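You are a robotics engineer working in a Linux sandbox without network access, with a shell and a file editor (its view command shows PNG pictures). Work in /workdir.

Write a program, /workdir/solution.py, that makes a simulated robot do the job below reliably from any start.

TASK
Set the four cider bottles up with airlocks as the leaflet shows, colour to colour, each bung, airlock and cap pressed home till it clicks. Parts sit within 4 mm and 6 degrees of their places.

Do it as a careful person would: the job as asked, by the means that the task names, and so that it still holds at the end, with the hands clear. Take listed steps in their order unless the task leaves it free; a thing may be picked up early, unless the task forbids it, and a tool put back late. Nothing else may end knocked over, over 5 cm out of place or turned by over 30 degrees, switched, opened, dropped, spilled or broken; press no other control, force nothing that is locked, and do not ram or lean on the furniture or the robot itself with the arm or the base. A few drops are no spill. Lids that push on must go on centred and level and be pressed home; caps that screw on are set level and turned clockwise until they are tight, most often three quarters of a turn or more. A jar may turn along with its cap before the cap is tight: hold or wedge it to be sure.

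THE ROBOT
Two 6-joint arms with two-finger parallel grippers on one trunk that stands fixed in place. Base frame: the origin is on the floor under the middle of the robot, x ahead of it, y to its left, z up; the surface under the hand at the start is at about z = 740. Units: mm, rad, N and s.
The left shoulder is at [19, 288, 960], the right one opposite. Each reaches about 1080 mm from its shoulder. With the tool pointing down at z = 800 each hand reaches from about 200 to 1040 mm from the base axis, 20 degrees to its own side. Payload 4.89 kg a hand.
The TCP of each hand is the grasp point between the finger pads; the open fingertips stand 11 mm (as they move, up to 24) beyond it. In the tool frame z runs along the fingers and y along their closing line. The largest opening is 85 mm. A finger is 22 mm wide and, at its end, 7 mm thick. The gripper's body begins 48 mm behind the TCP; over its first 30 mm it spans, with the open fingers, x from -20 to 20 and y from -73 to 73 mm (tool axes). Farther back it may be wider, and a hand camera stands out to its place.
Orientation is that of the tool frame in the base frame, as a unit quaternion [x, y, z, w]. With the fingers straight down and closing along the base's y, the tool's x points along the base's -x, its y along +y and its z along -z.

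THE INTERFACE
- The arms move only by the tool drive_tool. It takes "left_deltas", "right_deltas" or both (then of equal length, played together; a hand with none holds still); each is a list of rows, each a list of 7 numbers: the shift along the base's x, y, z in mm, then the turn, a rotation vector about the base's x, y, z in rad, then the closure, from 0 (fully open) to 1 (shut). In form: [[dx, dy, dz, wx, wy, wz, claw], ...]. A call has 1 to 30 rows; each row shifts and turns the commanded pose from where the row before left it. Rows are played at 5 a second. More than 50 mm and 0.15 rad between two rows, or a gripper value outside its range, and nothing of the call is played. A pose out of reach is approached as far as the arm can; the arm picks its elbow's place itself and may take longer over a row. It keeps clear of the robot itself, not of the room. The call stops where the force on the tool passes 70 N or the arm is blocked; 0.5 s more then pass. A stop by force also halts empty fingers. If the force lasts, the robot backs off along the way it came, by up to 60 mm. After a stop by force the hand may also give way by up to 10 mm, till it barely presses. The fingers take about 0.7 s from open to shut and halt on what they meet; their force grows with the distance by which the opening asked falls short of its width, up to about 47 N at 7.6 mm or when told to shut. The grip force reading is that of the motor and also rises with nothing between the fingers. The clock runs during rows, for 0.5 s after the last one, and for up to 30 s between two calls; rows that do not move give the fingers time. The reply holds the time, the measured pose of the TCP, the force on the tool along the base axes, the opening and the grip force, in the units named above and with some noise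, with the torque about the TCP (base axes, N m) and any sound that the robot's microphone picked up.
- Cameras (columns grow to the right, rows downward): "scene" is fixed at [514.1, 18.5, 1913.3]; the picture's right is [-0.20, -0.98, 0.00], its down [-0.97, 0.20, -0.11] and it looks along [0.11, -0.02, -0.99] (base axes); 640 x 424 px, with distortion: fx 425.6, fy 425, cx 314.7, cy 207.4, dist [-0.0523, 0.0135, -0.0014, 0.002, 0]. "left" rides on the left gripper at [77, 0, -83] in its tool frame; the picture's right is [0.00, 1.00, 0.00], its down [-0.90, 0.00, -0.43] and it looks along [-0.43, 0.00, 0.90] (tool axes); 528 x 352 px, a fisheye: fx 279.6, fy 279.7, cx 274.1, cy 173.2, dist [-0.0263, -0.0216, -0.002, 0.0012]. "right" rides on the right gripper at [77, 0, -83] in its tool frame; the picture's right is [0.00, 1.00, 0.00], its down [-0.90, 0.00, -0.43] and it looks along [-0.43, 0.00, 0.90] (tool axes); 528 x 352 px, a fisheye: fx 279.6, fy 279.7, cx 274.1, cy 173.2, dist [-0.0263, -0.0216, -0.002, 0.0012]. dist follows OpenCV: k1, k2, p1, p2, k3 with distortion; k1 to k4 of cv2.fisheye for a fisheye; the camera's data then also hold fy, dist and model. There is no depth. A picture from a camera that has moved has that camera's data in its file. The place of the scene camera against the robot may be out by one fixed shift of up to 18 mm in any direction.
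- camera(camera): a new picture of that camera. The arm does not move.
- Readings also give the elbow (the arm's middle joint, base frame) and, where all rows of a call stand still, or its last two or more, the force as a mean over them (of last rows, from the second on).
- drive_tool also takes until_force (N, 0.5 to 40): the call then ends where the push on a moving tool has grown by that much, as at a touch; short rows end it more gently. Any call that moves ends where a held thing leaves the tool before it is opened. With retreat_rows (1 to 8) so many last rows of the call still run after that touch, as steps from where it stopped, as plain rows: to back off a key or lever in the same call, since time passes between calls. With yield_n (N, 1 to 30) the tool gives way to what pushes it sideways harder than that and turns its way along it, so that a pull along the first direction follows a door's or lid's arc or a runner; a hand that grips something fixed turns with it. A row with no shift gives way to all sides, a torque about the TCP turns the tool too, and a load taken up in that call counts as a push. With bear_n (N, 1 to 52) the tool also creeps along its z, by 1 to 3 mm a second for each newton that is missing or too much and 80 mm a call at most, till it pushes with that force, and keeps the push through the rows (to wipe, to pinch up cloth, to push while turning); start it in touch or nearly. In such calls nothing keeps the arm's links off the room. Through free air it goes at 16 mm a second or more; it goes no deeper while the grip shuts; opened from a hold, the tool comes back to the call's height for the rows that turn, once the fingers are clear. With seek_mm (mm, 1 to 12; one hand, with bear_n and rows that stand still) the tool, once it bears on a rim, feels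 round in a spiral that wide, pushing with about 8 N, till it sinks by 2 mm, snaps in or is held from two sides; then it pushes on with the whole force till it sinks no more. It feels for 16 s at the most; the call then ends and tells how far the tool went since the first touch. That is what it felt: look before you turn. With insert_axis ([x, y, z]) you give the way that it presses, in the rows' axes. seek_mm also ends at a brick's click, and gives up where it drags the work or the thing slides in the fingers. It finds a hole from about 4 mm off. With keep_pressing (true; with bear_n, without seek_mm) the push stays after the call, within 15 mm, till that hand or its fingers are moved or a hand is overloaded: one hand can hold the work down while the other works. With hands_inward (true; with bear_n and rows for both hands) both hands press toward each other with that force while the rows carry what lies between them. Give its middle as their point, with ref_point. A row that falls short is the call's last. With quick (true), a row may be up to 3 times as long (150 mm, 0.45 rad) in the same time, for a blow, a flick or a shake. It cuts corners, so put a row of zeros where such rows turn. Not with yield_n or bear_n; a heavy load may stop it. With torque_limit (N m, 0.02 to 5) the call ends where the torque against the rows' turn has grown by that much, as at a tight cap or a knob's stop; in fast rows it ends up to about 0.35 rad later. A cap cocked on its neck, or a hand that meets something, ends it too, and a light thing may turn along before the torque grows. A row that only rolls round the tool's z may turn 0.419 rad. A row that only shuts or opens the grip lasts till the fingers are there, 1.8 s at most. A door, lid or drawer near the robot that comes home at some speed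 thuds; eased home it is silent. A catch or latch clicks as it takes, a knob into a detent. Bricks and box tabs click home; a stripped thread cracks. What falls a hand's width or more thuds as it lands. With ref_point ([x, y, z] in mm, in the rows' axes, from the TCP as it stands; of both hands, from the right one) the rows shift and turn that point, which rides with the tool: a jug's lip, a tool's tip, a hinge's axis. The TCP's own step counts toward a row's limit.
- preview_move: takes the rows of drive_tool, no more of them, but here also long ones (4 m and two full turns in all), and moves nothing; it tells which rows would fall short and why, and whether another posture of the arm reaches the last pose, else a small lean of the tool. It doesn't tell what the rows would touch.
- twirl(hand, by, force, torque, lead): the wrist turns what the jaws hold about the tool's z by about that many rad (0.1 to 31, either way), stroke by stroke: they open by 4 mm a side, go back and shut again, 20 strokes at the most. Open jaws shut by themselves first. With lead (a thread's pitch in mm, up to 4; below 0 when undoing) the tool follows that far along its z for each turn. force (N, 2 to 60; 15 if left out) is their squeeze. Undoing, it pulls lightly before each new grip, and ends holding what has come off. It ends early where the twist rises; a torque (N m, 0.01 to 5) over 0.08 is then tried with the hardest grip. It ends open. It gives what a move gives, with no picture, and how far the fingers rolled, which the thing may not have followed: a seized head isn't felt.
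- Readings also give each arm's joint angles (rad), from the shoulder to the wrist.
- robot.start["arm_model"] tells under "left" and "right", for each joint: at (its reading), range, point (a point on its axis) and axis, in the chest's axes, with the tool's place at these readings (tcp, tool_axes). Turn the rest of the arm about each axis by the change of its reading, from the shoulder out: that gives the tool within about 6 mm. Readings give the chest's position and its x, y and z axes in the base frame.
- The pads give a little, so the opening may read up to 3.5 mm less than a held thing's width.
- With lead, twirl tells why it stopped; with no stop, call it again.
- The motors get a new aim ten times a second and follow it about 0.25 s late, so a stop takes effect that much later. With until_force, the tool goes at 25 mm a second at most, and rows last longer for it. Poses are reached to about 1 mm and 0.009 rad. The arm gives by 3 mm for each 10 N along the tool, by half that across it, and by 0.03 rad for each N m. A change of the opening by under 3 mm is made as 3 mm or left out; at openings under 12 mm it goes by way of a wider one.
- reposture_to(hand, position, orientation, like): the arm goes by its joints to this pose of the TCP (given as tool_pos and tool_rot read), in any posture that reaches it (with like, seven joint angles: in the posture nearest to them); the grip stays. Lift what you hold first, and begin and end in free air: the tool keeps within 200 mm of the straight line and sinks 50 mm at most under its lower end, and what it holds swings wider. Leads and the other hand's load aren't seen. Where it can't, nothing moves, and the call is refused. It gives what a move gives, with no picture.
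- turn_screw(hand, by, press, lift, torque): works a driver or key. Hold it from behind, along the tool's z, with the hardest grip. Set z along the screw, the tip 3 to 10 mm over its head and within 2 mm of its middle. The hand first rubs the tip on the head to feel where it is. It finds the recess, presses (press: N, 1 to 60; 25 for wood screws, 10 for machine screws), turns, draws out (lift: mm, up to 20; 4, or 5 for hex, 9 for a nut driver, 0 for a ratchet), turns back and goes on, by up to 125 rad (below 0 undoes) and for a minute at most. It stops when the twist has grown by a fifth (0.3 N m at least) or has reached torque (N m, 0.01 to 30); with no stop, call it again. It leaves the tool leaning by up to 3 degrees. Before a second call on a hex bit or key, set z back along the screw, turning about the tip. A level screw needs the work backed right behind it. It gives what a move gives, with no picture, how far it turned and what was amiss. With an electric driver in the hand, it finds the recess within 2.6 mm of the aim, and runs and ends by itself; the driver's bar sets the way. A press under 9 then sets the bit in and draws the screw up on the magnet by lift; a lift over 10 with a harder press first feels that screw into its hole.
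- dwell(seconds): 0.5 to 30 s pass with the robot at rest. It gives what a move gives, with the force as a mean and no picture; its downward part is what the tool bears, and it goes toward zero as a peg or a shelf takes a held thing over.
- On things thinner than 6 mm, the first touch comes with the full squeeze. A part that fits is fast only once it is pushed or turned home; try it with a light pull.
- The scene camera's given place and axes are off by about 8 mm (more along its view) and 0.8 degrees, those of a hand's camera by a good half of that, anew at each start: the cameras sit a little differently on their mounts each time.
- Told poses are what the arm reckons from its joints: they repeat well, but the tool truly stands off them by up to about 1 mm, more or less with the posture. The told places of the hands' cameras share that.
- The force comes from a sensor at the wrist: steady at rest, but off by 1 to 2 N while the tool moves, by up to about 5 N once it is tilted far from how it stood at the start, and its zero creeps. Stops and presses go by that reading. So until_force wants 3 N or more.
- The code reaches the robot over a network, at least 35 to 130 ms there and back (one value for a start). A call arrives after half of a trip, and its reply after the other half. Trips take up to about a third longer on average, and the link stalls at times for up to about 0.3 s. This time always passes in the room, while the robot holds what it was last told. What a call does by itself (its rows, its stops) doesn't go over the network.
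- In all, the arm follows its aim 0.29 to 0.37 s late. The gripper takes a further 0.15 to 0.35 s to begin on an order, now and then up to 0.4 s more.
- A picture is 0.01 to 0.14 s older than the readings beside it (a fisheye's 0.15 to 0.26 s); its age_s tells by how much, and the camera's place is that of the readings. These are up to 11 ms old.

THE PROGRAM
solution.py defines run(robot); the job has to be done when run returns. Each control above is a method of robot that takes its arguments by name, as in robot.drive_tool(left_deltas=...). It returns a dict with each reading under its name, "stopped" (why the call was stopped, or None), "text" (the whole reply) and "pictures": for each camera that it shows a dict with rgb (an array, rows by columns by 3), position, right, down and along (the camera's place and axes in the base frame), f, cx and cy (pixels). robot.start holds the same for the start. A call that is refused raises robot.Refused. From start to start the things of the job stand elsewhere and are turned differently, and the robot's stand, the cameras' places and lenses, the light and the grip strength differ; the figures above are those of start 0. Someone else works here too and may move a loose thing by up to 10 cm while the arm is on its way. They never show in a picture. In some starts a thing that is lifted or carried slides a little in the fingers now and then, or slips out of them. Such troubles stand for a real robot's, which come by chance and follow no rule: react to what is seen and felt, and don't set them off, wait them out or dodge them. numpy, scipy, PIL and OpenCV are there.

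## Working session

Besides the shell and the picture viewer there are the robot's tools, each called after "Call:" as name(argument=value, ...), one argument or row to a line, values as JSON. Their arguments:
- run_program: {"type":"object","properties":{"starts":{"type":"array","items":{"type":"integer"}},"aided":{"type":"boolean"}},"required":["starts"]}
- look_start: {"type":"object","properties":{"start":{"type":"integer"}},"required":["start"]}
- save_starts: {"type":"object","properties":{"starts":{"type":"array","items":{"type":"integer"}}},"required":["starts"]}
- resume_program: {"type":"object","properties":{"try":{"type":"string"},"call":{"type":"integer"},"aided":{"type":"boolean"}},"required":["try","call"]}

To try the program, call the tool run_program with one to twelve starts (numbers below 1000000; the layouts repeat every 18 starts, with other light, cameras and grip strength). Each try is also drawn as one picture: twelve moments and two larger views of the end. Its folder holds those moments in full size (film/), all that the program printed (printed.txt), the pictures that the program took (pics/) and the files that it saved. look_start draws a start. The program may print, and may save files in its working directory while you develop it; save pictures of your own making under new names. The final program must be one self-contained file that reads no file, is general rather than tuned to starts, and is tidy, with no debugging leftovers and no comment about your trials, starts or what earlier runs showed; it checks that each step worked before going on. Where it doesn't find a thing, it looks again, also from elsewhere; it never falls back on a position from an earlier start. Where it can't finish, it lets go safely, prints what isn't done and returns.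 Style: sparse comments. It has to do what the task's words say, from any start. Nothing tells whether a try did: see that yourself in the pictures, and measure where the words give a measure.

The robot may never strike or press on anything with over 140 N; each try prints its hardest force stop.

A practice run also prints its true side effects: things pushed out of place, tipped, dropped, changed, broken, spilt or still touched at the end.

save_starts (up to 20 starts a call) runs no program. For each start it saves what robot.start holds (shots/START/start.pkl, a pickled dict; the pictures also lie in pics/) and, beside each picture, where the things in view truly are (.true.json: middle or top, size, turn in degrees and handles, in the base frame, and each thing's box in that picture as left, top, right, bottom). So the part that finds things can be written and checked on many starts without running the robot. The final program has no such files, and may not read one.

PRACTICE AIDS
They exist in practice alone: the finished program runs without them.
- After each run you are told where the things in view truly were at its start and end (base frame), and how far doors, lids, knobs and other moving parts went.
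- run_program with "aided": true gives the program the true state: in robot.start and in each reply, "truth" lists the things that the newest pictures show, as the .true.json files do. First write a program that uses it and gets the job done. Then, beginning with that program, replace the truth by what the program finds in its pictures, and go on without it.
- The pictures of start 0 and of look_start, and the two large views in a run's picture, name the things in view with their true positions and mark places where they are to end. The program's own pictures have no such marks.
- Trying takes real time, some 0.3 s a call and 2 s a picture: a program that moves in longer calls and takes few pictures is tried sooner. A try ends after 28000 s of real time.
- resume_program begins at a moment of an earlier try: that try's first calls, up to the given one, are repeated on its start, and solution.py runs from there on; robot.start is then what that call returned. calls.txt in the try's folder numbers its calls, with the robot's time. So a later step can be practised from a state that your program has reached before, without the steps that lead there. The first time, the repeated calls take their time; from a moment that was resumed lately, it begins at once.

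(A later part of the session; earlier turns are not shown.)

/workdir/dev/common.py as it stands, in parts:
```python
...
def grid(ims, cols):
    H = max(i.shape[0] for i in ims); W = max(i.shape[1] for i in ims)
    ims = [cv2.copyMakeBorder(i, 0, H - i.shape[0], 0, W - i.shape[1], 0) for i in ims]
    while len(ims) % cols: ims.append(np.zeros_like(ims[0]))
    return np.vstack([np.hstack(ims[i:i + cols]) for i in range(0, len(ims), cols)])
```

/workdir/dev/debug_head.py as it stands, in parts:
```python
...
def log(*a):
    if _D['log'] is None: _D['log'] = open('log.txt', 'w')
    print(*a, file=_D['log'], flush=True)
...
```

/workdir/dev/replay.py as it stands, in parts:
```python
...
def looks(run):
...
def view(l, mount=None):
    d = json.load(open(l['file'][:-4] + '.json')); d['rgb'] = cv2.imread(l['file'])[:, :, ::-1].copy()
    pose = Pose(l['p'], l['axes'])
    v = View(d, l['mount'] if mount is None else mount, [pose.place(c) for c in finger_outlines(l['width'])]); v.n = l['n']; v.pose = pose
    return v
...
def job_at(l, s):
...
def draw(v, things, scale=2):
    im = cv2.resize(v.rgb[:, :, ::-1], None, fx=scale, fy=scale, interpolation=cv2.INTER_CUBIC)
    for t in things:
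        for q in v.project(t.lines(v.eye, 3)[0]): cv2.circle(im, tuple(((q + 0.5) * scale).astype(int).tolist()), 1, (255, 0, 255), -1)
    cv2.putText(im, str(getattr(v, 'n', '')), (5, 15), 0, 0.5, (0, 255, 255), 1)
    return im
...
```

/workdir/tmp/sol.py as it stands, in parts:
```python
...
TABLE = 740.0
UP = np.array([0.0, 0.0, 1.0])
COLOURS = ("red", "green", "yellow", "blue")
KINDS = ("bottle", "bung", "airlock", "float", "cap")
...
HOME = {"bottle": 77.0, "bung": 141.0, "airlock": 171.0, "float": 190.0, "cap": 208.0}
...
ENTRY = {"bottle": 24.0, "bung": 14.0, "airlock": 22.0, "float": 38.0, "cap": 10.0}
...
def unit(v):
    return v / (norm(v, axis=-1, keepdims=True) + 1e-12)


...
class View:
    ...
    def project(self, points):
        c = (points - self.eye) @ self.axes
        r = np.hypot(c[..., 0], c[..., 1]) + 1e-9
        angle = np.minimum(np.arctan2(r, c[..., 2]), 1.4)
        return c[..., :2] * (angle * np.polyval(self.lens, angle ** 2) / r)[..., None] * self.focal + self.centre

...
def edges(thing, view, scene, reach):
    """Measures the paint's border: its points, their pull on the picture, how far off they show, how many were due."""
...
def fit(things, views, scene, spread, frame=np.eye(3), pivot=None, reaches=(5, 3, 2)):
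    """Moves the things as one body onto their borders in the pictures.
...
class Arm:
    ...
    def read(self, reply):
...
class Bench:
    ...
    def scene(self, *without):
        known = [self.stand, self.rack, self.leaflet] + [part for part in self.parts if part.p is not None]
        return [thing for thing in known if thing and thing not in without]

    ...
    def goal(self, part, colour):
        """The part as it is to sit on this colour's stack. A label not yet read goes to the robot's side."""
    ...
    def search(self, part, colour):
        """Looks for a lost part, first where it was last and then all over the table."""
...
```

Call:
run_program(
  starts=[19,20,22,23,24,30],
)

```text
start 19: the program ran to its end; ended at 1320 s after 829 calls; force stops 0; side effects: none; picture: runs/012_start19/film.png
truly, at the start (base frame, mm): bottle stand middle [861.0, -52.0, 758.0], turned 109.0 degrees; red label bottle middle [828.0, 392.0, 805.0], turned -60.0 degrees; white float middle [691.0, -159.0, 758.0], turned 34.0 degrees; green label bottle middle [1095.0, 234.0, 805.0], turned 29.0 degrees; white float middle [627.0, 111.0, 758.0], turned -162.0 degrees; yellow label bottle middle [945.0, 259.0, 805.0], turned -101.0 degrees; white float middle [644.0, -402.0, 758.0], turned -69.0 degrees; blue label bottle middle [818.0, 281.0, 805.0], turned -115.0 degrees; white float middle [641.0, 186.0, 758.0], turned -158.0 degrees; red bung middle [729.0, 416.0, 753.0], turned 111.0 degrees; red airlock middle [648.0, -526.0, 757.0], turned -19.0 degrees; red dust cap middle [650.0, 24.0, 746.0], turned 64.0 degrees; green bung middle [659.0, 408.0, 753.0], turned -156.0 degrees; green airlock middle [731.0, -321.0, 757.0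], turned -100.0 degrees; green dust cap middle [722.0, -430.0, 746.0], turned 155.0 degrees; yellow bung middle [735.0, 224.0, 753.0], turned -94.0 degrees
truly, at the end (base frame, mm): bottle stand middle [862.0, -52.0, 758.0], turned 109.0 degrees; red label bottle middle [903.0, -171.0, 817.0], turned 110.0 degrees; white float middle [904.0, -171.0, 930.0], turned 36.0 degrees; green label bottle middle [876.0, -92.0, 817.0], turned 112.0 degrees; yellow label bottle middle [849.0, -12.0, 817.0], turned 111.0 degrees; white float middle [822.0, 68.0, 930.0], turned -30.0 degrees; blue label bottle middle [821.0, 68.0, 817.0], turned 109.0 degrees; white float middle [850.0, -11.0, 930.0], turned -177.0 degrees; red bung middle [903.0, -171.0, 881.0], turned 76.0 degrees; red airlock middle [903.0, -171.0, 911.0], turned -100.0 degrees; red dust cap middle [903.0, -171.0, 948.0], turned 44.0 degrees; green bung middle [876.0, -92.0, 881.0], turned 160.0 degrees; green airlock middle [876.0, -92.0, 911.0], turned 180.0 degrees; green dust cap middle [876.0, -92.0, 948.0], turned 175.0 degrees; yellow bung middle [849.0, -12.0, 881.0], turned -103.0 degrees; yellow airlock middle [849.0, -12.0, 911.0], turned 152.0 degrees
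the left arm finds no clear way; looking again
the left arm finds no clear way; looking again
the left arm finds no clear way; looking again
the left arm finds no clear way; looking again
the right arm fell short; looking again
All four bottles are set up.

start 20: the program ran to its end; ended at 1278 s after 748 calls; force stops 0; side effects: none; picture: runs/012_start20/film.png
truly, at the start (base frame, mm): bottle stand middle [805.0, 150.0, 758.0], turned -90.0 degrees; red label bottle middle [680.0, 491.0, 805.0], turned 1.0 degrees; white float middle [707.0, 157.0, 758.0], turned 116.0 degrees; green label bottle middle [691.0, 351.0, 805.0], turned 177.0 degrees; white float middle [691.0, 107.0, 758.0], turned -170.0 degrees; yellow label bottle middle [885.0, 448.0, 805.0], turned 54.0 degrees; white float middle [726.0, 31.0, 758.0], turned -2.0 degrees; blue label bottle middle [632.0, 232.0, 805.0], turned 103.0 degrees; white float middle [717.0, 230.0, 758.0], turned 49.0 degrees; red bung middle [589.0, 588.0, 753.0], turned 143.0 degrees; red airlock middle [735.0, -133.0, 757.0], turned 80.0 degrees; red dust cap middle [603.0, -143.0, 746.0], turned -5.0 degrees; green bung middle [891.0, 326.0, 753.0], turned 101.0 degrees; green airlock middle [639.0, -55.0, 757.0], turned -30.0 degrees; green dust cap middle [750.0, -288.0, 746.0], turned 107.0 degrees; yellow bung middle [598.0, 361.0, 753.0], turned -128.0 degrees
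truly, at the end (base frame, mm): bottle stand middle [806.0, 150.0, 758.0], turned -90.0 degrees; red label bottle middle [805.0, 276.0, 817.0], turned -89.0 degrees; white float middle [806.0, 190.0, 930.0], turned 126.0 degrees; green label bottle middle [806.0, 191.0, 817.0], turned -89.0 degrees; white float middle [806.0, 25.0, 930.0], turned -179.0 degrees; yellow label bottle middle [806.0, 107.0, 817.0], turned -90.0 degrees; white float middle [807.0, 107.0, 930.0], turned -2.0 degrees; blue label bottle middle [806.0, 24.0, 817.0], turned -90.0 degrees; white float middle [806.0, 276.0, 930.0], turned 50.0 degrees; red bung middle [805.0, 276.0, 881.0], turned 109.0 degrees; red airlock middle [805.0, 276.0, 911.0], turned -140.0 degrees; red dust cap middle [805.0, 276.0, 948.0], turned 35.0 degrees; green bung middle [806.0, 191.0, 881.0], turned -128.0 degrees; green airlock middle [806.0, 191.0, 911.0], turned -149.0 degrees; green dust cap middle [806.0, 191.0, 948.0], turned 147.0 degrees; yellow bung middle [806.0, 107.0, 881.0], turned -152.0 degrees
All four bottles are set up.

start 22: the program ran to its end; ended at 1157 s after 750 calls; force stops 0; side effects: none; picture: runs/012_start22/film.png
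truly, at the start (base frame, mm): bottle stand middle [845.0, 23.0, 758.0], turned -80.0 degrees; red label bottle middle [851.0, 467.0, 805.0], turned -57.0 degrees; white float middle [950.0, 238.0, 758.0], turned -53.0 degrees; green label bottle middle [986.0, 312.0, 805.0], turned 27.0 degrees; white float middle [540.0, -177.0, 758.0], turned -11.0 degrees; yellow label bottle middle [697.0, 115.0, 805.0], turned -95.0 degrees; white float middle [725.0, -167.0, 758.0], turned -98.0 degrees; blue label bottle middle [826.0, 285.0, 805.0], turned -58.0 degrees; white float middle [576.0, 89.0, 758.0], turned -75.0 degrees; red bung middle [616.0, 280.0, 753.0], turned -135.0 degrees; red airlock middle [928.0, -366.0, 757.0], turned -54.0 degrees; red dust cap middle [572.0, -69.0, 746.0], turned -144.0 degrees; green bung middle [603.0, 39.0, 753.0], turned -11.0 degrees; green airlock middle [606.0, -273.0, 757.0], turned -171.0 degrees; green dust cap middle [573.0, -387.0, 746.0], turned -177.0 degrees; yellow bung middle [756.0, 453.0, 753.0], turned 78.0 degrees
truly, at the end (base frame, mm): bottle stand middle [845.0, 23.0, 758.0], turned -80.0 degrees; red label bottle middle [823.0, 147.0, 817.0], turned -79.0 degrees; white float middle [824.0, 147.0, 930.0], turned -52.0 degrees; green label bottle middle [838.0, 64.0, 817.0], turned -81.0 degrees; white float middle [869.0, -100.0, 930.0], turned -10.0 degrees; yellow label bottle middle [852.0, -19.0, 817.0], turned -80.0 degrees; white float middle [839.0, 64.0, 930.0], turned -88.0 degrees; blue label bottle middle [867.0, -101.0, 817.0], turned -79.0 degrees; white float middle [854.0, -18.0, 930.0], turned -82.0 degrees; red bung middle [823.0, 147.0, 881.0], turned -146.0 degrees; red airlock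 middle [823.0, 147.0, 911.0], turned -150.0 degrees; red dust cap middle [823.0, 147.0, 948.0], turned -124.0 degrees; green bung middle [838.0, 64.0, 881.0], turned 10.0 degrees; green airlock middle [838.0, 64.0, 911.0], turned -151.0 degrees; green dust cap middle [838.0, 64.0, 948.0], turned -147.0 degrees; yellow bung middle [852.0, -19.0, 881.0], turned 52.0 degrees
the blue bung is no longer there; looking again
the blue bung is no longer there; looking again
All four bottles are set up.

start 23: the program ran to its end; ended at 1595 s after 1035 calls; force stops 0; side effects: none; picture: runs/012_start23/film.png
truly, at the start (base frame, mm): bottle stand middle [853.0, -43.0, 758.0], turned -89.0 degrees; red label bottle middle [868.0, 211.0, 805.0], turned -80.0 degrees; white float middle [677.0, -132.0, 758.0], turned 129.0 degrees; green label bottle middle [722.0, 470.0, 805.0], turned -53.0 degrees; white float middle [737.0, 11.0, 758.0], turned 0.0 degrees; yellow label bottle middle [957.0, 19.0, 805.0], turned 8.0 degrees; white float middle [642.0, 146.0, 758.0], turned 89.0 degrees; blue label bottle middle [881.0, 335.0, 805.0], turned -26.0 degrees; white float middle [745.0, -119.0, 758.0], turned 27.0 degrees; red bung middle [698.0, 161.0, 753.0], turned 59.0 degrees; red airlock middle [1001.0, -302.0, 757.0], turned -142.0 degrees; red dust cap middle [630.0, -249.0, 746.0], turned 123.0 degrees; green bung middle [619.0, -25.0, 753.0], turned 65.0 degrees; green airlock middle [791.0, -335.0, 757.0], turned 123.0 degrees; green dust cap middle [671.0, -442.0, 746.0], turned 174.0 degrees; yellow bung middle [709.0, 239.0, 753.0], turned 13.0 degrees
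truly, at the end (base frame, mm): bottle stand middle [853.0, -43.0, 758.0], turned -89.0 degrees; red label bottle middle [851.0, 83.0, 817.0], turned -89.0 degrees; white float middle [855.0, -84.0, 930.0], turned 133.0 degrees; green label bottle middle [852.0, -1.0, 817.0], turned -90.0 degrees; white float middle [854.0, 82.0, 930.0], turned 8.0 degrees; yellow label bottle middle [854.0, -85.0, 817.0], turned -91.0 degrees; white float middle [857.0, -167.0, 930.0], turned 66.0 degrees; blue label bottle middle [856.0, -168.0, 817.0], turned -88.0 degrees; white float middle [853.0, 0.0, 930.0], turned 31.0 degrees; red bung middle [851.0, 83.0, 881.0], turned 50.0 degrees; red airlock middle [851.0, 83.0, 911.0], turned -149.0 degrees; red dust cap middle [851.0, 83.0, 948.0], turned 147.0 degrees; green bung middle [852.0, -1.0, 881.0], turned 58.0 degrees; green airlock middle [852.0, -1.0, 911.0], turned 133.0 degrees; green dust cap middle [852.0, -1.0, 948.0], turned -96.0 degrees; yellow bung middle [854.0, -85.0, 881.0], turned -24.0 degrees
the red cap would not go home; looking again
the red cap is no longer there; looking again
the red cap would not go home; looking again
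the red cap would not go home; looking again
the red cap would not go home; looking again
All four bottles are set up.

start 24: the program ran to its end; ended at 1137 s after 720 calls; force stops 0; side effects: none; picture: runs/012_start24/film.png
truly, at the start (base frame, mm): bottle stand middle [805.0, 100.0, 758.0], turned -90.0 degrees; red label bottle middle [867.0, 552.0, 805.0], turned 120.0 degrees; white float middle [625.0, -148.0, 758.0], turned -5.0 degrees; green label bottle middle [664.0, 649.0, 805.0], turned -33.0 degrees; white float middle [589.0, 279.0, 758.0], turned -23.0 degrees; yellow label bottle middle [579.0, 475.0, 805.0], turned 95.0 degrees; white float middle [913.0, 189.0, 758.0], turned 108.0 degrees; blue label bottle middle [691.0, 291.0, 805.0], turned 57.0 degrees; white float middle [594.0, -73.0, 758.0], turned -43.0 degrees; red bung middle [635.0, 152.0, 753.0], turned -170.0 degrees; red airlock middle [726.0, -393.0, 757.0], turned -172.0 degrees; red dust cap middle [979.0, -65.0, 746.0], turned 115.0 degrees; green bung middle [605.0, 225.0, 753.0], turned 94.0 degrees; green airlock middle [668.0, -225.0, 757.0], turned -92.0 degrees; green dust cap middle [689.0, -146.0, 746.0], turned 90.0 degrees; yellow bung middle [832.0, 330.0, 753.0], turned 111.0 degrees
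truly, at the end (base frame, mm): bottle stand middle [806.0, 100.0, 758.0], turned -90.0 degrees; red label bottle middle [805.0, 226.0, 817.0], turned -90.0 degrees; white float middle [806.0, -26.0, 930.0], turned 8.0 degrees; green label bottle middle [805.0, 142.0, 817.0], turned -90.0 degrees; white float middle [805.0, 141.0, 930.0], turned -34.0 degrees; yellow label bottle middle [806.0, 58.0, 817.0], turned -90.0 degrees; white float middle [806.0, 225.0, 930.0], turned -172.0 degrees; blue label bottle middle [806.0, -25.0, 817.0], turned -89.0 degrees; white float middle [805.0, 58.0, 930.0], turned -31.0 degrees; red bung middle [805.0, 226.0, 881.0], turned -146.0 degrees; red airlock middle [805.0, 226.0, 911.0], turned -150.0 degrees; red dust cap middle [805.0, 226.0, 948.0], turned 86.0 degrees; green bung middle [805.0, 142.0, 881.0], turned 134.0 degrees; green airlock middle [805.0, 142.0, 911.0], turned -150.0 degrees; green dust cap middle [805.0, 142.0, 948.0], turned 111.0 degrees; yellow bung middle [806.0, 58.0, 881.0], turned 160.0 degrees
All four bottles are set up.

start 30: the program ran to its end; ended at 1303 s after 773 calls; force stops 0; side effects: none; picture: runs/012_start30/film.png
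truly, at the start (base frame, mm): bottle stand middle [805.0, 100.0, 758.0], turned -90.0 degrees; red label bottle middle [563.0, 504.0, 805.0], turned 126.0 degrees; white float middle [611.0, 192.0, 758.0], turned 48.0 degrees; green label bottle middle [754.0, 467.0, 805.0], turned -107.0 degrees; white float middle [925.0, 126.0, 758.0], turned 99.0 degrees; yellow label bottle middle [885.0, 400.0, 805.0], turned -87.0 degrees; white float middle [690.0, 246.0, 758.0], turned 66.0 degrees; blue label bottle middle [762.0, 340.0, 805.0], turned -166.0 degrees; white float middle [657.0, -56.0, 758.0], turned -53.0 degrees; red bung middle [836.0, 491.0, 753.0], turned 12.0 degrees; red airlock middle [580.0, -118.0, 757.0], turned -103.0 degrees; red dust cap middle [891.0, 8.0, 746.0], turned -98.0 degrees; green bung middle [641.0, 45.0, 753.0], turned -6.0 degrees; green airlock middle [911.0, -234.0, 757.0], turned -111.0 degrees; green dust cap middle [721.0, -359.0, 746.0], turned -50.0 degrees; yellow bung middle [650.0, 433.0, 753.0], turned -83.0 degrees
truly, at the end (base frame, mm): bottle stand middle [806.0, 100.0, 758.0], turned -90.0 degrees; red label bottle middle [805.0, 226.0, 817.0], turned -90.0 degrees; white float middle [806.0, -27.0, 930.0], turned 29.0 degrees; green label bottle middle [806.0, 141.0, 817.0], turned -91.0 degrees; white float middle [807.0, 141.0, 930.0], turned -180.0 degrees; yellow label bottle middle [806.0, 57.0, 817.0], turned -90.0 degrees; white float middle [806.0, 225.0, 930.0], turned 65.0 degrees; blue label bottle middle [806.0, -27.0, 817.0], turned -89.0 degrees; white float middle [806.0, 57.0, 930.0], turned -43.0 degrees; red bung middle [805.0, 226.0, 881.0], turned -6.0 degrees; red airlock middle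 [805.0, 226.0, 911.0], turned -151.0 degrees; red dust cap middle [805.0, 226.0, 948.0], turned -99.0 degrees; green bung middle [806.0, 141.0, 881.0], turned 2.0 degrees; green airlock middle [806.0, 141.0, 911.0], turned -169.0 degrees; green dust cap middle [806.0, 141.0, 948.0], turned 0.0 degrees; yellow bung middle [806.0, 57.0, 881.0], turned -113.0 degrees
the yellow bung is no longer there; looking again
All four bottles are set up.
```

```bash
cd /workdir; cp -r src tmp/src_r12; cat > dev/f.sh <<'EOF'
#!/bin/bash
sed -e "s/{'until_force': \([0-9.]*\)} stopped.*/U\1!/" -e "s/{'until_force': \([0-9.]*\)}/U\1/" -e 's/\[ */[/g' -e 's/ *\]/]/g' | tr -s ' ' | cut -c1-${1:-140}
EOF
chmod +x dev/f.sh; grep -n "red cap\|seat red airlock\|sight red airlock" runs/012_start23/log.txt | grep -v "TOUCH.*offset \[ *-\?[01]\.[26]" | dev/f.sh | awk 'NR<22 || /PLAN|TROUBLE|SEATED/' | head -50; grep -n "red cap\|seat red airlock" runs/012_start23/log.txt | tail -11 | dev/f.sh
```

```text
86:found red cap [628.87 -249.42 746.] [0. -0. 1.] 0.93 True
464:sight red airlock [1000.36 -302.26 757.] moved [0.76 -0.1 -0.] [0.79 0.61 0.] share 0.97/140 overlap 0.90/1771
468:sight red airlock [1000.59 -302.15 757.] moved [0.23 0.11 0.] [0.79 0.61 0.] share 0.97/279 overlap 0.92/2894
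489:sight red airlock [620.99 -38.9 757.] moved [1.1 1.11 -0.] [-0.5 0.87 -0.] share 0.90/165 overlap 0.77/1798
493:sight red airlock [621.1 -38.94 757.] moved [0.11 -0.04 -0.] [-0.5 0.86 -0.] share 0.80/189 overlap 0.80/3152
523:sight red airlock [852.38 83.02 907.93] moved [3.07 0.29 -3.07] [-0.03 0. 1.] share 0.52/112 overlap 0.48/1088
532:sight red airlock [853.11 82.9 906.57] moved [3.8 0.18 -4.43] [0.04 -0.01 1.] share 0.53/122 overlap 0.59/1443
663:seat red airlock [852.13 82.95 906.57] moved [-0.98 0.05 0.] share 0.58/96
667:seat red airlock [852.64 82.85 906.57] moved [0.51 -0.11 0.] share 0.58/92
771:PLAN red cap [629. -249. 746.] left h9 w41 [15. 320. 350.] [854. 83. 948.] home 0.5
781:sight red cap [629.67 -248.97 746.] moved [0.79 0.45 -0.] [0. -0. 1.] share 0.71/83 overlap 0.97/3023
785:sight red cap [629.84 -249.1 746.] moved [0.18 -0.13 -0.] [0. -0. 1.] share 0.51/110 overlap 0.95/5011
792:hold red cap moved(tool) [-0.35 0.35 0.04] axis [0. -0. 1.] [0. -0. 1.] share 0.54/69 w 40.8
793:seat red airlock [852.31 82.51 906.57] moved [-0.33 -0.34 0.] share 0.77/90
796:hold red cap moved(tool) [0.27 0.05 0.07] axis [0. -0. 1.] [0. -0. 1.] share 0.47/59 w 40.8
797:seat red airlock [853.56 82.73 906.57] moved [1.24 0.22 -0.] share 0.96/70
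800:TOUCH red cap True offset [0. 0. 0.] rel [0.08 0.02 7.93]
802:TOUCH red cap True offset [0. 0. 0.] rel [-0.12 0.02 7.83]
806:hold red cap moved(tool) [0.23 -0.02 0.08] axis [-0.01 -0. 1.] [-0. -0. 1.] share 0.51/59 w 40.8
807:seat red airlock [853.54 82.5 906.57] moved [-0.02 -0.23 -0.] share 0.93/70
816:hold red cap moved(tool) [0.07 0.2 0.06] axis [-0. -0. 1.] [-0. -0. 1.] share 0.50/62 w 40.8
876:TROUBLE the red cap would not go home
889:PLAN red cap [628. -250. 746.] left h9 w41 [-15. 60. 110.] [855. 82. 948.] home 1.0
901:TROUBLE the red cap is no longer there
914:PLAN red cap [630. -317. 746.] left h9 w41 [15. 310. 350.] [855. 82. 948.] home 1.6
1016:TROUBLE the red cap would not go home
1033:PLAN red cap [628. -317. 746.] left h10 w41 [30. 320. 350.] [855. 82. 948.] home 1.8
1138:TROUBLE the red cap would not go home
1154:PLAN red cap [627. -317. 746.] right h10 w41 [30. 350. 30.] [857. 83. 948.] home 1.8
1256:TROUBLE the red cap would not go home
1269:PLAN red cap [627. -317. 746.] left h9 w41 [-15. 90. 110.] [855. 86. 948.] home 2.2
1302:SEATED red cap rel [0.4 -1.01 -0.39] True
1268:found red cap [626.51 -317.48 746.] [0. -0. 1.] 0.85 True
1269:PLAN red cap [627. -317. 746.] left h9 w41 [-15. 90. 110.] [855. 86. 948.] home 2.2
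1279:sight red cap [626.34 -317.58 746.] moved [-0.16 -0.1 -0.] [0. -0. 1.] share 0.90/82 overlap 0.97/3170
1283:sight red cap [626.5 -317.91 746.] moved [0.16 -0.34 -0.] [0. -0. 1.] share 0.86/108 overlap 0.97/5638
1290:hold red cap moved(tool) [0.42 1.15 0.33] axis [0. -0.01 1.] [-0. 0. 1.] share 0.68/76 w 40.8
1291:seat red airlock [848.82 83.01 906.58] moved [-5.05 -3.31 0.] share 0.62/65
1294:hold red cap moved(tool) [-0.46 0.01 0.15] axis [-0. 0. 1.] [-0. 0. 1.] share 0.83/60 w 40.8
1295:seat red airlock [848.54 83.45 906.58] moved [-0.28 0.43 0.] share 0.60/10
1298:TOUCH red cap True offset [0. 0. 0.] rel [0.25 -0.55 0.8]
1302:SEATED red cap rel [0.4 -1.01 -0.39] True
1307:sight red cap [851.37 81.46 948.] moved [1.13 -1.34 -0.] [-0. -0. 1.] share 0.93/75 overlap 0.96/3184
```

View /workdir/runs/012_start23/film.png

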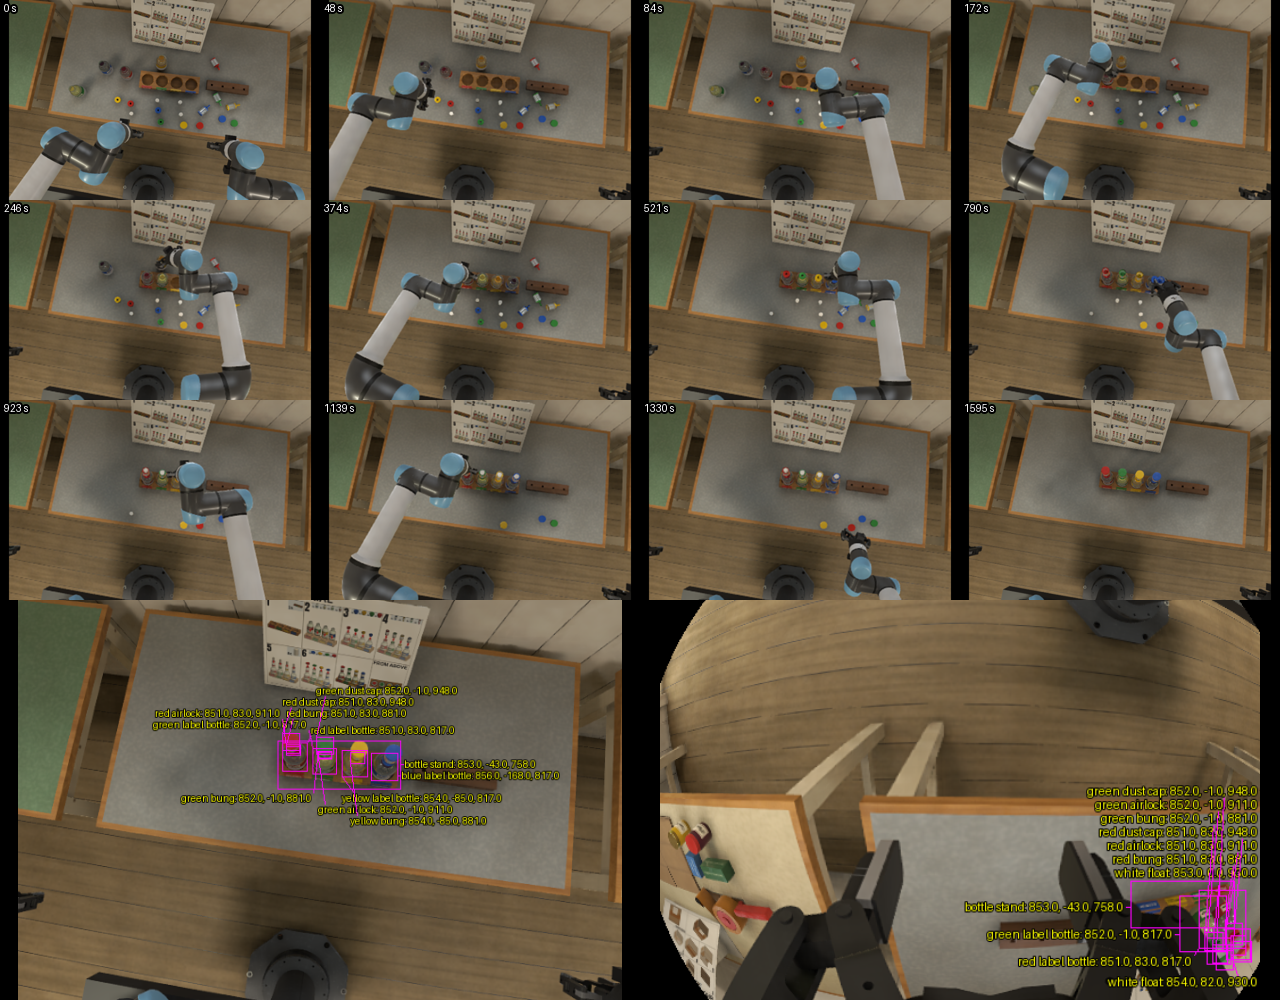

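```bash
cd /workdir && cat > dev/stat.py <<'EOF'
import sys,re,glob
for d in sorted(glob.glob(f'/workdir/runs/{sys.argv[1]}_start*')):
    out=[];n=0;fmax=0
    try: f=open(d+'/log.txt')
    except OSError: continue
    for l in f:
        w=l.split()
        if l.startswith('TOUCH'): n+=1
        if l.startswith('SEATED'):
            if n>1: out.append(f'{w[1][0]}{w[2][:3]}x{n}')
            n=0
        if l.startswith('PUSHED'): out.append(f'push:{w[1][0]}{w[2][:3]}:{w[3][0]}')
        if l.startswith('TROUBLE'): out.append('['+' '.join(w[2:])[:34]+']'); n=0
        if l.startswith('PLAN') and ' stop ' in l: out.append(f'{w[1][0]}{w[2][:3]}>')
        if l.startswith('hold'):
            m=[float(x) for x in re.search(r'moved\(tool\) \[(.*?)\]',l).group(1).split()]; sh=float(re.search(r'share ([0-9.]+)',l).group(1))
            if max(map(abs,m))>2.5 and sh>0.5: out.append(f'slid:{w[1][0]}{w[2][:3]}{[round(x) for x in m]}')
        m=re.search(r' F \[(.*?)\]',l)
        if m: fmax=max(fmax,sum(float(x)**2 for x in m.group(1).split())**.5)
    print(d.split('_')[-1],'F%.0f'%fmax,' '.join(out))
EOF
python dev/stat.py 012; grep -B4 "TROUBLE" runs/012_start19/log.txt | dev/f.sh 120 | grep -v "^--" | sed -n '1,5p;16,25p'; grep -B2 -A0 "TROUBLE" runs/012_start22/log.txt | dev/f.sh; grep "PLAN blue bung" runs/012_start22/log.txt
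```

```text
start19 F44 rbotx2 [left arm finds no clear way] [left arm finds no clear way] [left arm finds no clear way] [left arm finds no clear way] gbotx2 push:gbun:T rairx12 gairx2 yair> [right arm fell short] push:bair:T
start20 F44 push:rbun:T push:bbun:T push:gair:T yair> bair> bcapx5
start22 F43 gbotx2 gbotx2 ybotx2 ybunx2 push:ybun:T [blue bung is no longer there] bbun> [blue bung is no longer there] push:bbun:T push:rair:T push:gair:T yairx2
start23 F42 push:rbun:T push:gbun:T push:bbun:T rair> push:rair:T yairx2 [red cap would not go home] [red cap is no longer there] [red cap would not go home] [red cap would not go home] [red cap would not go home]
start24 F44 push:ybun:T push:bbun:T rairx2 push:rair:T push:yair:T bairx4
start30 F45 bair> rcap> push:gbun:T [yellow bung is no longer there] push:ybun:T push:bbun:T rairx2 gair> gcapx9
 .157 look left
sight green bottle [1094.84 233.23 805.] moved [0.37 -0.4 -0.] [-0. 0. 1.] share 0.99/88 overlap 0.95/1773
label green bottle -68.5 0.05 -> -69.6 0.05
PLAN green bottle [1095. 233. 805.] left h59 w33 [-45. 260. 260.] [875. -92. 817.] home 5.2
TROUBLE the left arm finds no clear way
 .196 look left
sight green bottle [1094.8 233.16 805.] moved [-0.07 0.04 -0.] [-0. 0. 1.] share 0.97/88 overlap 0.95/1781
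label green bottle -68.1 0.05 -> -68.0 0.05
PLAN green bottle [1095. 233. 805.] left h59 w33 [-45. 260. 260.] [875. -92. 817.] home 8.2
TROUBLE the left arm finds no clear way
 .612 t996 r n2 [813. 74.2 935.1] e [-0.2 0.2 0.5] 0.002 F [2.6 -1. 3.5] T [0.05 0.33 -0.1] w 34.1 
 .613 t997 r n1 [813. 74.2 934.1] e [-0.2 0.2 -0.6] 0.002 F [2.3 -0.6 0.3] T [0.01 0.23 -0.07] w 59.2 
 .614 t999 r n6 [776.3 104.7 961.] e [0.1 -0.3 -0.2] 0.002 F [3.1 -0.5 0.1] T [-0.02 0.26 -0.13] w 59.2 
 .615 t1001 r n6 [746.3 83.4 961.2] e [58.8 43.5 0.] 0.005 F [2.3 -1.2 0.3] T [0.06 0.25 -0.02] w 59.2 
TROUBLE the right arm fell short
 .342 look right
sight blue bung [706.69 203.21 753.] moved [-0.01 0. -0.] [0. -0. 1.] share 0.00/135 overlap 0.00/4882
TROUBLE the blue bung is no longer there
--
 .361 look left
sight blue bung [672.45 283.86 757.88] moved [2.22 0.25 -2.12] [-0.25 0.02 -0.97] share 0.31/97 overlap 0.85/2123
TROUBLE the blue bung is no longer there
PLAN blue bung [708. 203. 753.] right h16 w35 [15. 30. 10.] [ 865. -101.  881.] home 0.4
PLAN blue bung [670. 284. 760.] left h-4 w35 [-135.  200.  180.] [620. 220. 758.] stop 8.8
PLAN blue bung [667. 288. 754.] left h18 w35 [ 30.  10. 330.] [ 865. -101.  881.] home 1.5
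```

```bash
cd /workdir && grep -A22 "TROUBLE the blue bung" runs/012_start22/log.txt | grep "look\|found" | head -12 | dev/f.sh; cd dev; python replay.py 012_start22 1 $(grep -A14 -m1 "TROUBLE the blue bung" ../runs/012_start22/log.txt | grep look | sed 's/ *\.\([0-9]*\) .*/\1/') 361 -361; cd ..; sed -n '/PLAN red airlock/,/SEATED red airlock/p' runs/012_start19/log.txt | grep -v "^   \." | dev/f.sh 125 | sed -n '1,9p;26,32p'; grep "sight red b\|seat red bot" runs/012_start19/log.txt | tail -6 | dev/f.sh;  sed -n '/PLAN green cap/,/SEATED green cap/p' runs/012_start30/log.txt | grep -v "^   \." | dev/f.sh 125 | sed -n '1,8p;22,25p'
```

```text
 .348 look right
 .352 look right
found blue bung [670.23 283.62 760.01] [-0.15 0.2 -0.97] 0.58 True
 .361 look left
 .368 look left
 .372 look left
found blue bung [666.91 288.26 753.7] [0.39 -0.82 0.42] 0.77 True
 .378 look left
PLAN red airlock [648. -526. 757.] right h16 w34 [-45. 180. 260.] [901. -172. 911.] home 1.5
sight red airlock [647.75 -525.96 757.] moved [-0.25 -0.35 -0.] [-0.95 0.32 -0.] share 0.72/130 overlap 0.85/1248
sight red airlock [647.68 -525.9 757.] moved [-0.07 0.06 -0.] [-0.95 0.32 -0.] share 0.54/134 overlap 0.78/2296
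hold red airlock moved(tool) [-1.31 0.75 -0.07] axis [-0. 0.01 1.] [0. 0.04 1.] share 0.93/122 w 34.1
seat red bung [900.51 -171.52 881.] moved [0. 0. 0.] share 0.00/0
hold red airlock moved(tool) [-0.21 -0.26 -0.03] axis [-0. 0. 1.] [0. 0.01 1.] share 0.88/95 w 34.1
seat red bung [900.51 -171.52 881.] moved [0. 0. 0.] share 0.00/0
TOUCH red airlock True offset [0. 0. 0.] rel [0.37 -0.19 21.69]
TOUCH red airlock True offset [0. 0. 0.] rel [0.27 -0.29 21.69]
hold red airlock moved(tool) [-0.05 -0.11 0.07] axis [0. -0. 1.] [0. -0. 1.] share 0.90/78 w 34.1
seat red bung [903.76 -171.72 881.] moved [0.44 0.45 -0.] share 1.00/19
TOUCH red airlock True offset [-0.6 -1.04 0.] rel [-0.65 -1.33 18.82]
TOUCH red airlock True offset [-0.6 -1.04 0.] rel [-0.57 -1.19 1.81]
SEATED red airlock rel [0. -0.44 0.33] True
sight red bottle [902.69 -170.5 817.] moved [-0.32 0.71 -0.] [-0. -0. 1.] share 0.64/33 overlap 0.29/179
sight red bung [726.83 415.34 753.] moved [-1.41 0.26 -0.] [0. 0. 1.] share 0.73/96 overlap 0.93/2132
sight red bung [726.45 415.31 753.] moved [-0.38 -0.04 -0.] [0. 0. 1.] share 0.49/91 overlap 0.92/2547
seat red bottle [901.61 -172.03 817.] moved [-1.08 -1.53 -0.] share 0.86/76
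seat red bottle [901.83 -171.69 817.] moved [0.23 0.34 -0.] share 0.80/94
sight red bung [900.51 -171.52 881.] moved [-1.32 0.17 -0.] [0. -0. 1.] share 0.79/92 overlap 0.96/1703
PLAN green cap [721. -359. 746.] right h9 w41 [15. 350. 40.] [806. 141. 948.] home 1.3
sight green cap [721.24 -358.91 746.] moved [-0.09 0.18 -0.] [0. -0. 1.] share 0.82/85 overlap 0.96/3280
sight green cap [721.18 -358.51 746.] moved [-0.06 0.4 -0.] [0. -0. 1.] share 0.53/116 overlap 0.95/5642
hold green cap moved(tool) [0.31 -0.13 0.12] axis [-0. -0. 1.] [0.02 0.02 1.] share 0.76/72 w 40.8
seat green airlock [806.05 141.41 909.59] moved [-0.01 0.76 0.] share 0.91/99
hold green cap moved(tool) [0.06 0.26 0.1] axis [-0. 0. 1.] [0. 0. 1.] share 0.70/56 w 40.8
seat green airlock [805.83 141.99 909.59] moved [-0.22 0.58 -0.] share 0.85/62
TOUCH green cap True offset [0. 0. 0.] rel [0.21 -0.18 8.45]
hold green cap moved(tool) [-0.23 0.34 0.07] axis [-0. 0. 1.] [0.01 0.01 1.] share 0.86/64 w 40.8
seat green airlock [806.32 142.39 909.59] moved [0.17 0.3 0.] share 0.85/85
TOUCH green cap True offset [-1.2 0. 0.] rel [-1.17 -0.94 1.31]
SEATED green cap rel [-0.49 -0.48 0.08] True
```

View /workdir/tmp/a.png

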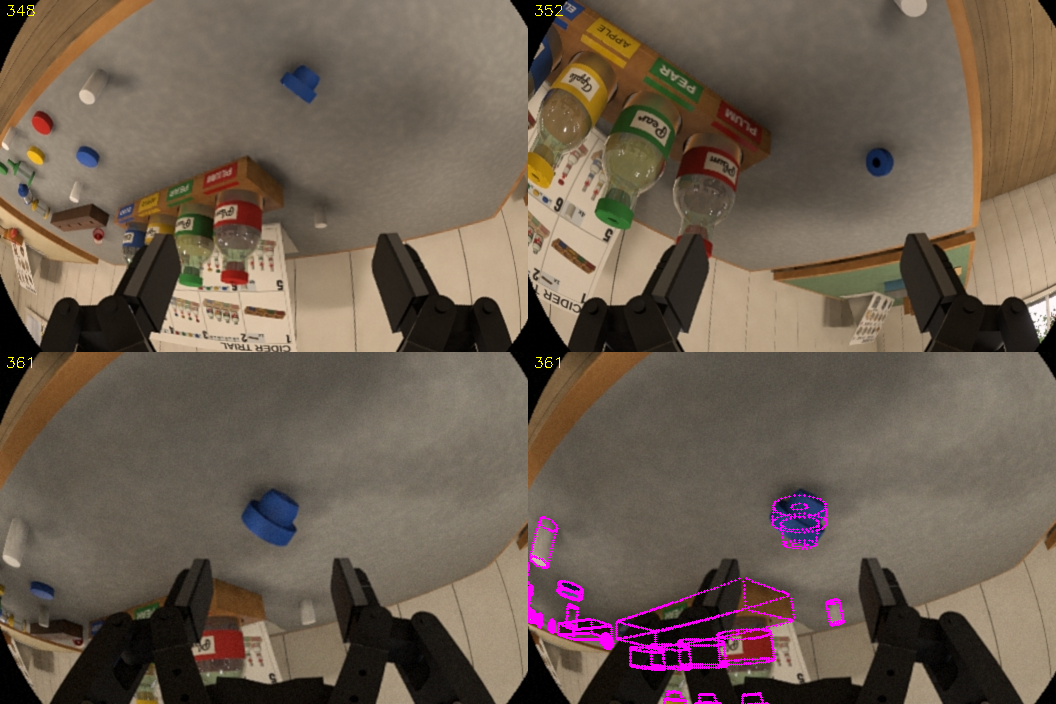

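```bash
cd /workdir/dev && cat > t_seat.py <<'EOF'
from replay import *
T={19:[(903,-171),(876,-92),(849,-12),(821,68)],20:[(805,276),(806,191),(806,107),(806,24)],22:[(823,147),(838,64),(852,-19),(867,-101)],23:[(851,83),(852,-1),(854,-85),(856,-168)],24:[(805,226),(805,142),(806,58),(806,-25)],30:[(805,226),(806,141),(806,57),(806,-27)]}
from collections import defaultdict
res=defaultdict(list)
for s,tr in T.items():
    L=looks(f'012_start{s}'); seen=defaultdict(int)
    for n,l in L.items():
        if l['state']['area'] is None: continue
        j=job_at(l,s); h=[x for x in l['state']['held'] if x is not None]; held=j.parts[h[0]] if h else None
        for c,xy in zip(COLOURS,tr):
            st=[p for p in j.stacks[c] if p.kind!='float']
            if not st or not held or held.kind=='bottle' or len(j.stacks[c])!=KINDS.index(held.kind) or norm(held.p[:2]-xy)>40: continue
            hover=norm(held.p-j.goal(held,c).p)<ENTRY[held.kind]+10
            key=(held.kind,hover); seen[key,c]+=1
            if seen[key,c]>1: continue
            v=view(l); row=[]
            for which in (st[-1:],st):
                for p in j.stacks[c]: p.p=np.array([xy[0]+.7,xy[1]-.7,TABLE+HOME[p.kind]]); p.axis=UP
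                share,due=fit(which,[v],j.scene(),(2,2,.01,1e-4,1e-4,1e-4),reaches=(5,3,2))
                toward=unit((v.eye-st[-1].p)*[1,1,0]); e=st[-1].p-np.array([*xy,0])
                row+=[e@toward,e@np.cross(UP,toward),share,due]
            res[key].append(row)
for k,r in res.items():
    r=np.array(r); print(k,len(r),'mean',r.mean(0),'sd',r.std(0)[[0,1,4,5]],'max',np.abs(r).max(0)[[0,1,4,5]],'min',r.min(0)[[2,3,6,7]])
EOF
python t_seat.py
```

```text
('bung', np.False_) 24 mean [ 0.68  0.5   0.6  42.62  0.68  0.5   0.6  42.62] sd [0.51 0.66 0.51 0.66] max [1.34 1.8  1.34 1.8 ] min [ 0. 19.  0. 19.]
('bung', np.True_) 24 mean [ 0.72  0.54  0.64 73.12  0.72  0.54  0.64 73.12] sd [0.45 0.54 0.45 0.54] max [1.58 1.46 1.58 1.46] min [ 0.32 49.    0.32 49.  ]
('airlock', np.False_) 19 mean [  1.23   0.01   0.68  69.05   0.79   0.08   0.72 114.  ] sd [0.69 0.87 0.87 0.92] max [2.12 1.99 2.12 1.94] min [0. 0. 0. 0.]
('airlock', np.True_) 24 mean [  1.28  -0.16   0.76  92.42   1.07  -0.15   0.71 128.92] sd [0.66 0.88 0.65 0.87] max [2.37 1.9  2.37 1.9 ] min [0. 0. 0. 0.]
('float', np.False_) 24 mean [  0.53   0.23   0.8   94.25   0.59   0.24   0.74 149.83] sd [0.37 0.68 0.38 0.67] max [1.26 1.77 1.4  1.79] min [  0.67  84.     0.63 119.  ]
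('float', np.True_) 24 mean [  0.4    0.11   0.78  91.08   0.56   0.13   0.75 162.67] sd [0.37 0.65 0.35 0.65] max [1.14 1.39 1.27 1.38] min [  0.55  79.     0.64 127.  ]
('cap', np.False_) 24 mean [  0.35   0.08   0.81  98.38   0.47   0.1    0.77 161.58] sd [0.4  0.63 0.44 0.63] max [0.99 1.27 1.21 1.28] min [  0.68  82.     0.61 116.  ]
('cap', np.True_) 24 mean [  0.39  -0.07   0.88  56.92   0.55   0.02   0.79 148.96] sd [0.44 0.67 0.44 0.68] max [1.12 1.3  1.47 1.35] min [ 0.75 33.    0.65 90.  ]
```

```bash
cd /workdir/dev && cat > ../tmp/t_bung.py <<'EOF'
import sys; sys.path.insert(0,'/workdir/dev')
from replay import *
exec(open('/workdir/dev/t_seat.py').read().split('\n')[1])
ims=[];rows=[]
for s,tr in T.items():
    L=looks(f'012_start{s}'); seen=set()
    for n,l in L.items():
        if l['state']['area'] is None: continue
        j=job_at(l,s); h=[x for x in l['state']['held'] if x is not None]; held=j.parts[h[0]] if h else None
        for c,xy in zip(COLOURS,tr):
            if held and held.kind=='airlock' and len(j.stacks[c])==2 and norm(held.p-j.goal(held,c).p)<32 and c not in seen:
                seen.add(c); v=view(l); b=j.stacks[c][-1]; b.p=np.array([*xy,881.])
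                pts,pull,off,due=edges(b,v,j.scene(),4)
                tow=unit((v.eye-b.p)*[1,1,0])
                for p,pl,o in zip(pts,pull,off): d=p-b.p; rows.append((d[2],norm(d[:2]),np.degrees(np.arccos(np.clip(unit(d*[1,1,0])@tow,-1,1))),o/norm(pl)))
                if len(ims)<8 and len(seen)%2:
                    im=draw(v,[b],4); q=(v.project(b.p+8*UP)*4).astype(int); ims.append(im[max(q[1]-130,0):q[1]+130,q[0]-130:q[0]+130][::-1,::-1])
cv2.imwrite('/workdir/tmp/a.png',grid(ims,4))
r=np.array(rows)
from collections import defaultdict
g=defaultdict(list)
for h,rad,a,o in r: g[(round(h) if h>12.5 or abs(h-1)<.2 else 7 if h>1 else -5,round(rad) if h>0 else 0,int(a//45)*45)].append(o)
for k in sorted(g):
    if len(g[k])>25: print(k,len(g[k]),'%.2f'%np.median(g[k]))
EOF
python ../tmp/t_bung.py
```

```text
(1, 17, 0) 173 0.68
(1, 17, 45) 169 0.61
(1, 18, 0) 220 0.74
(1, 18, 45) 181 0.51
(7, 17, 45) 172 0.53
(7, 18, 45) 190 0.33
(13, 17, 45) 58 0.37
(13, 17, 90) 190 -0.67
(13, 17, 135) 136 -0.79
(13, 18, 45) 60 -0.25
(13, 18, 90) 171 -0.64
(13, 18, 135) 89 -0.73
```

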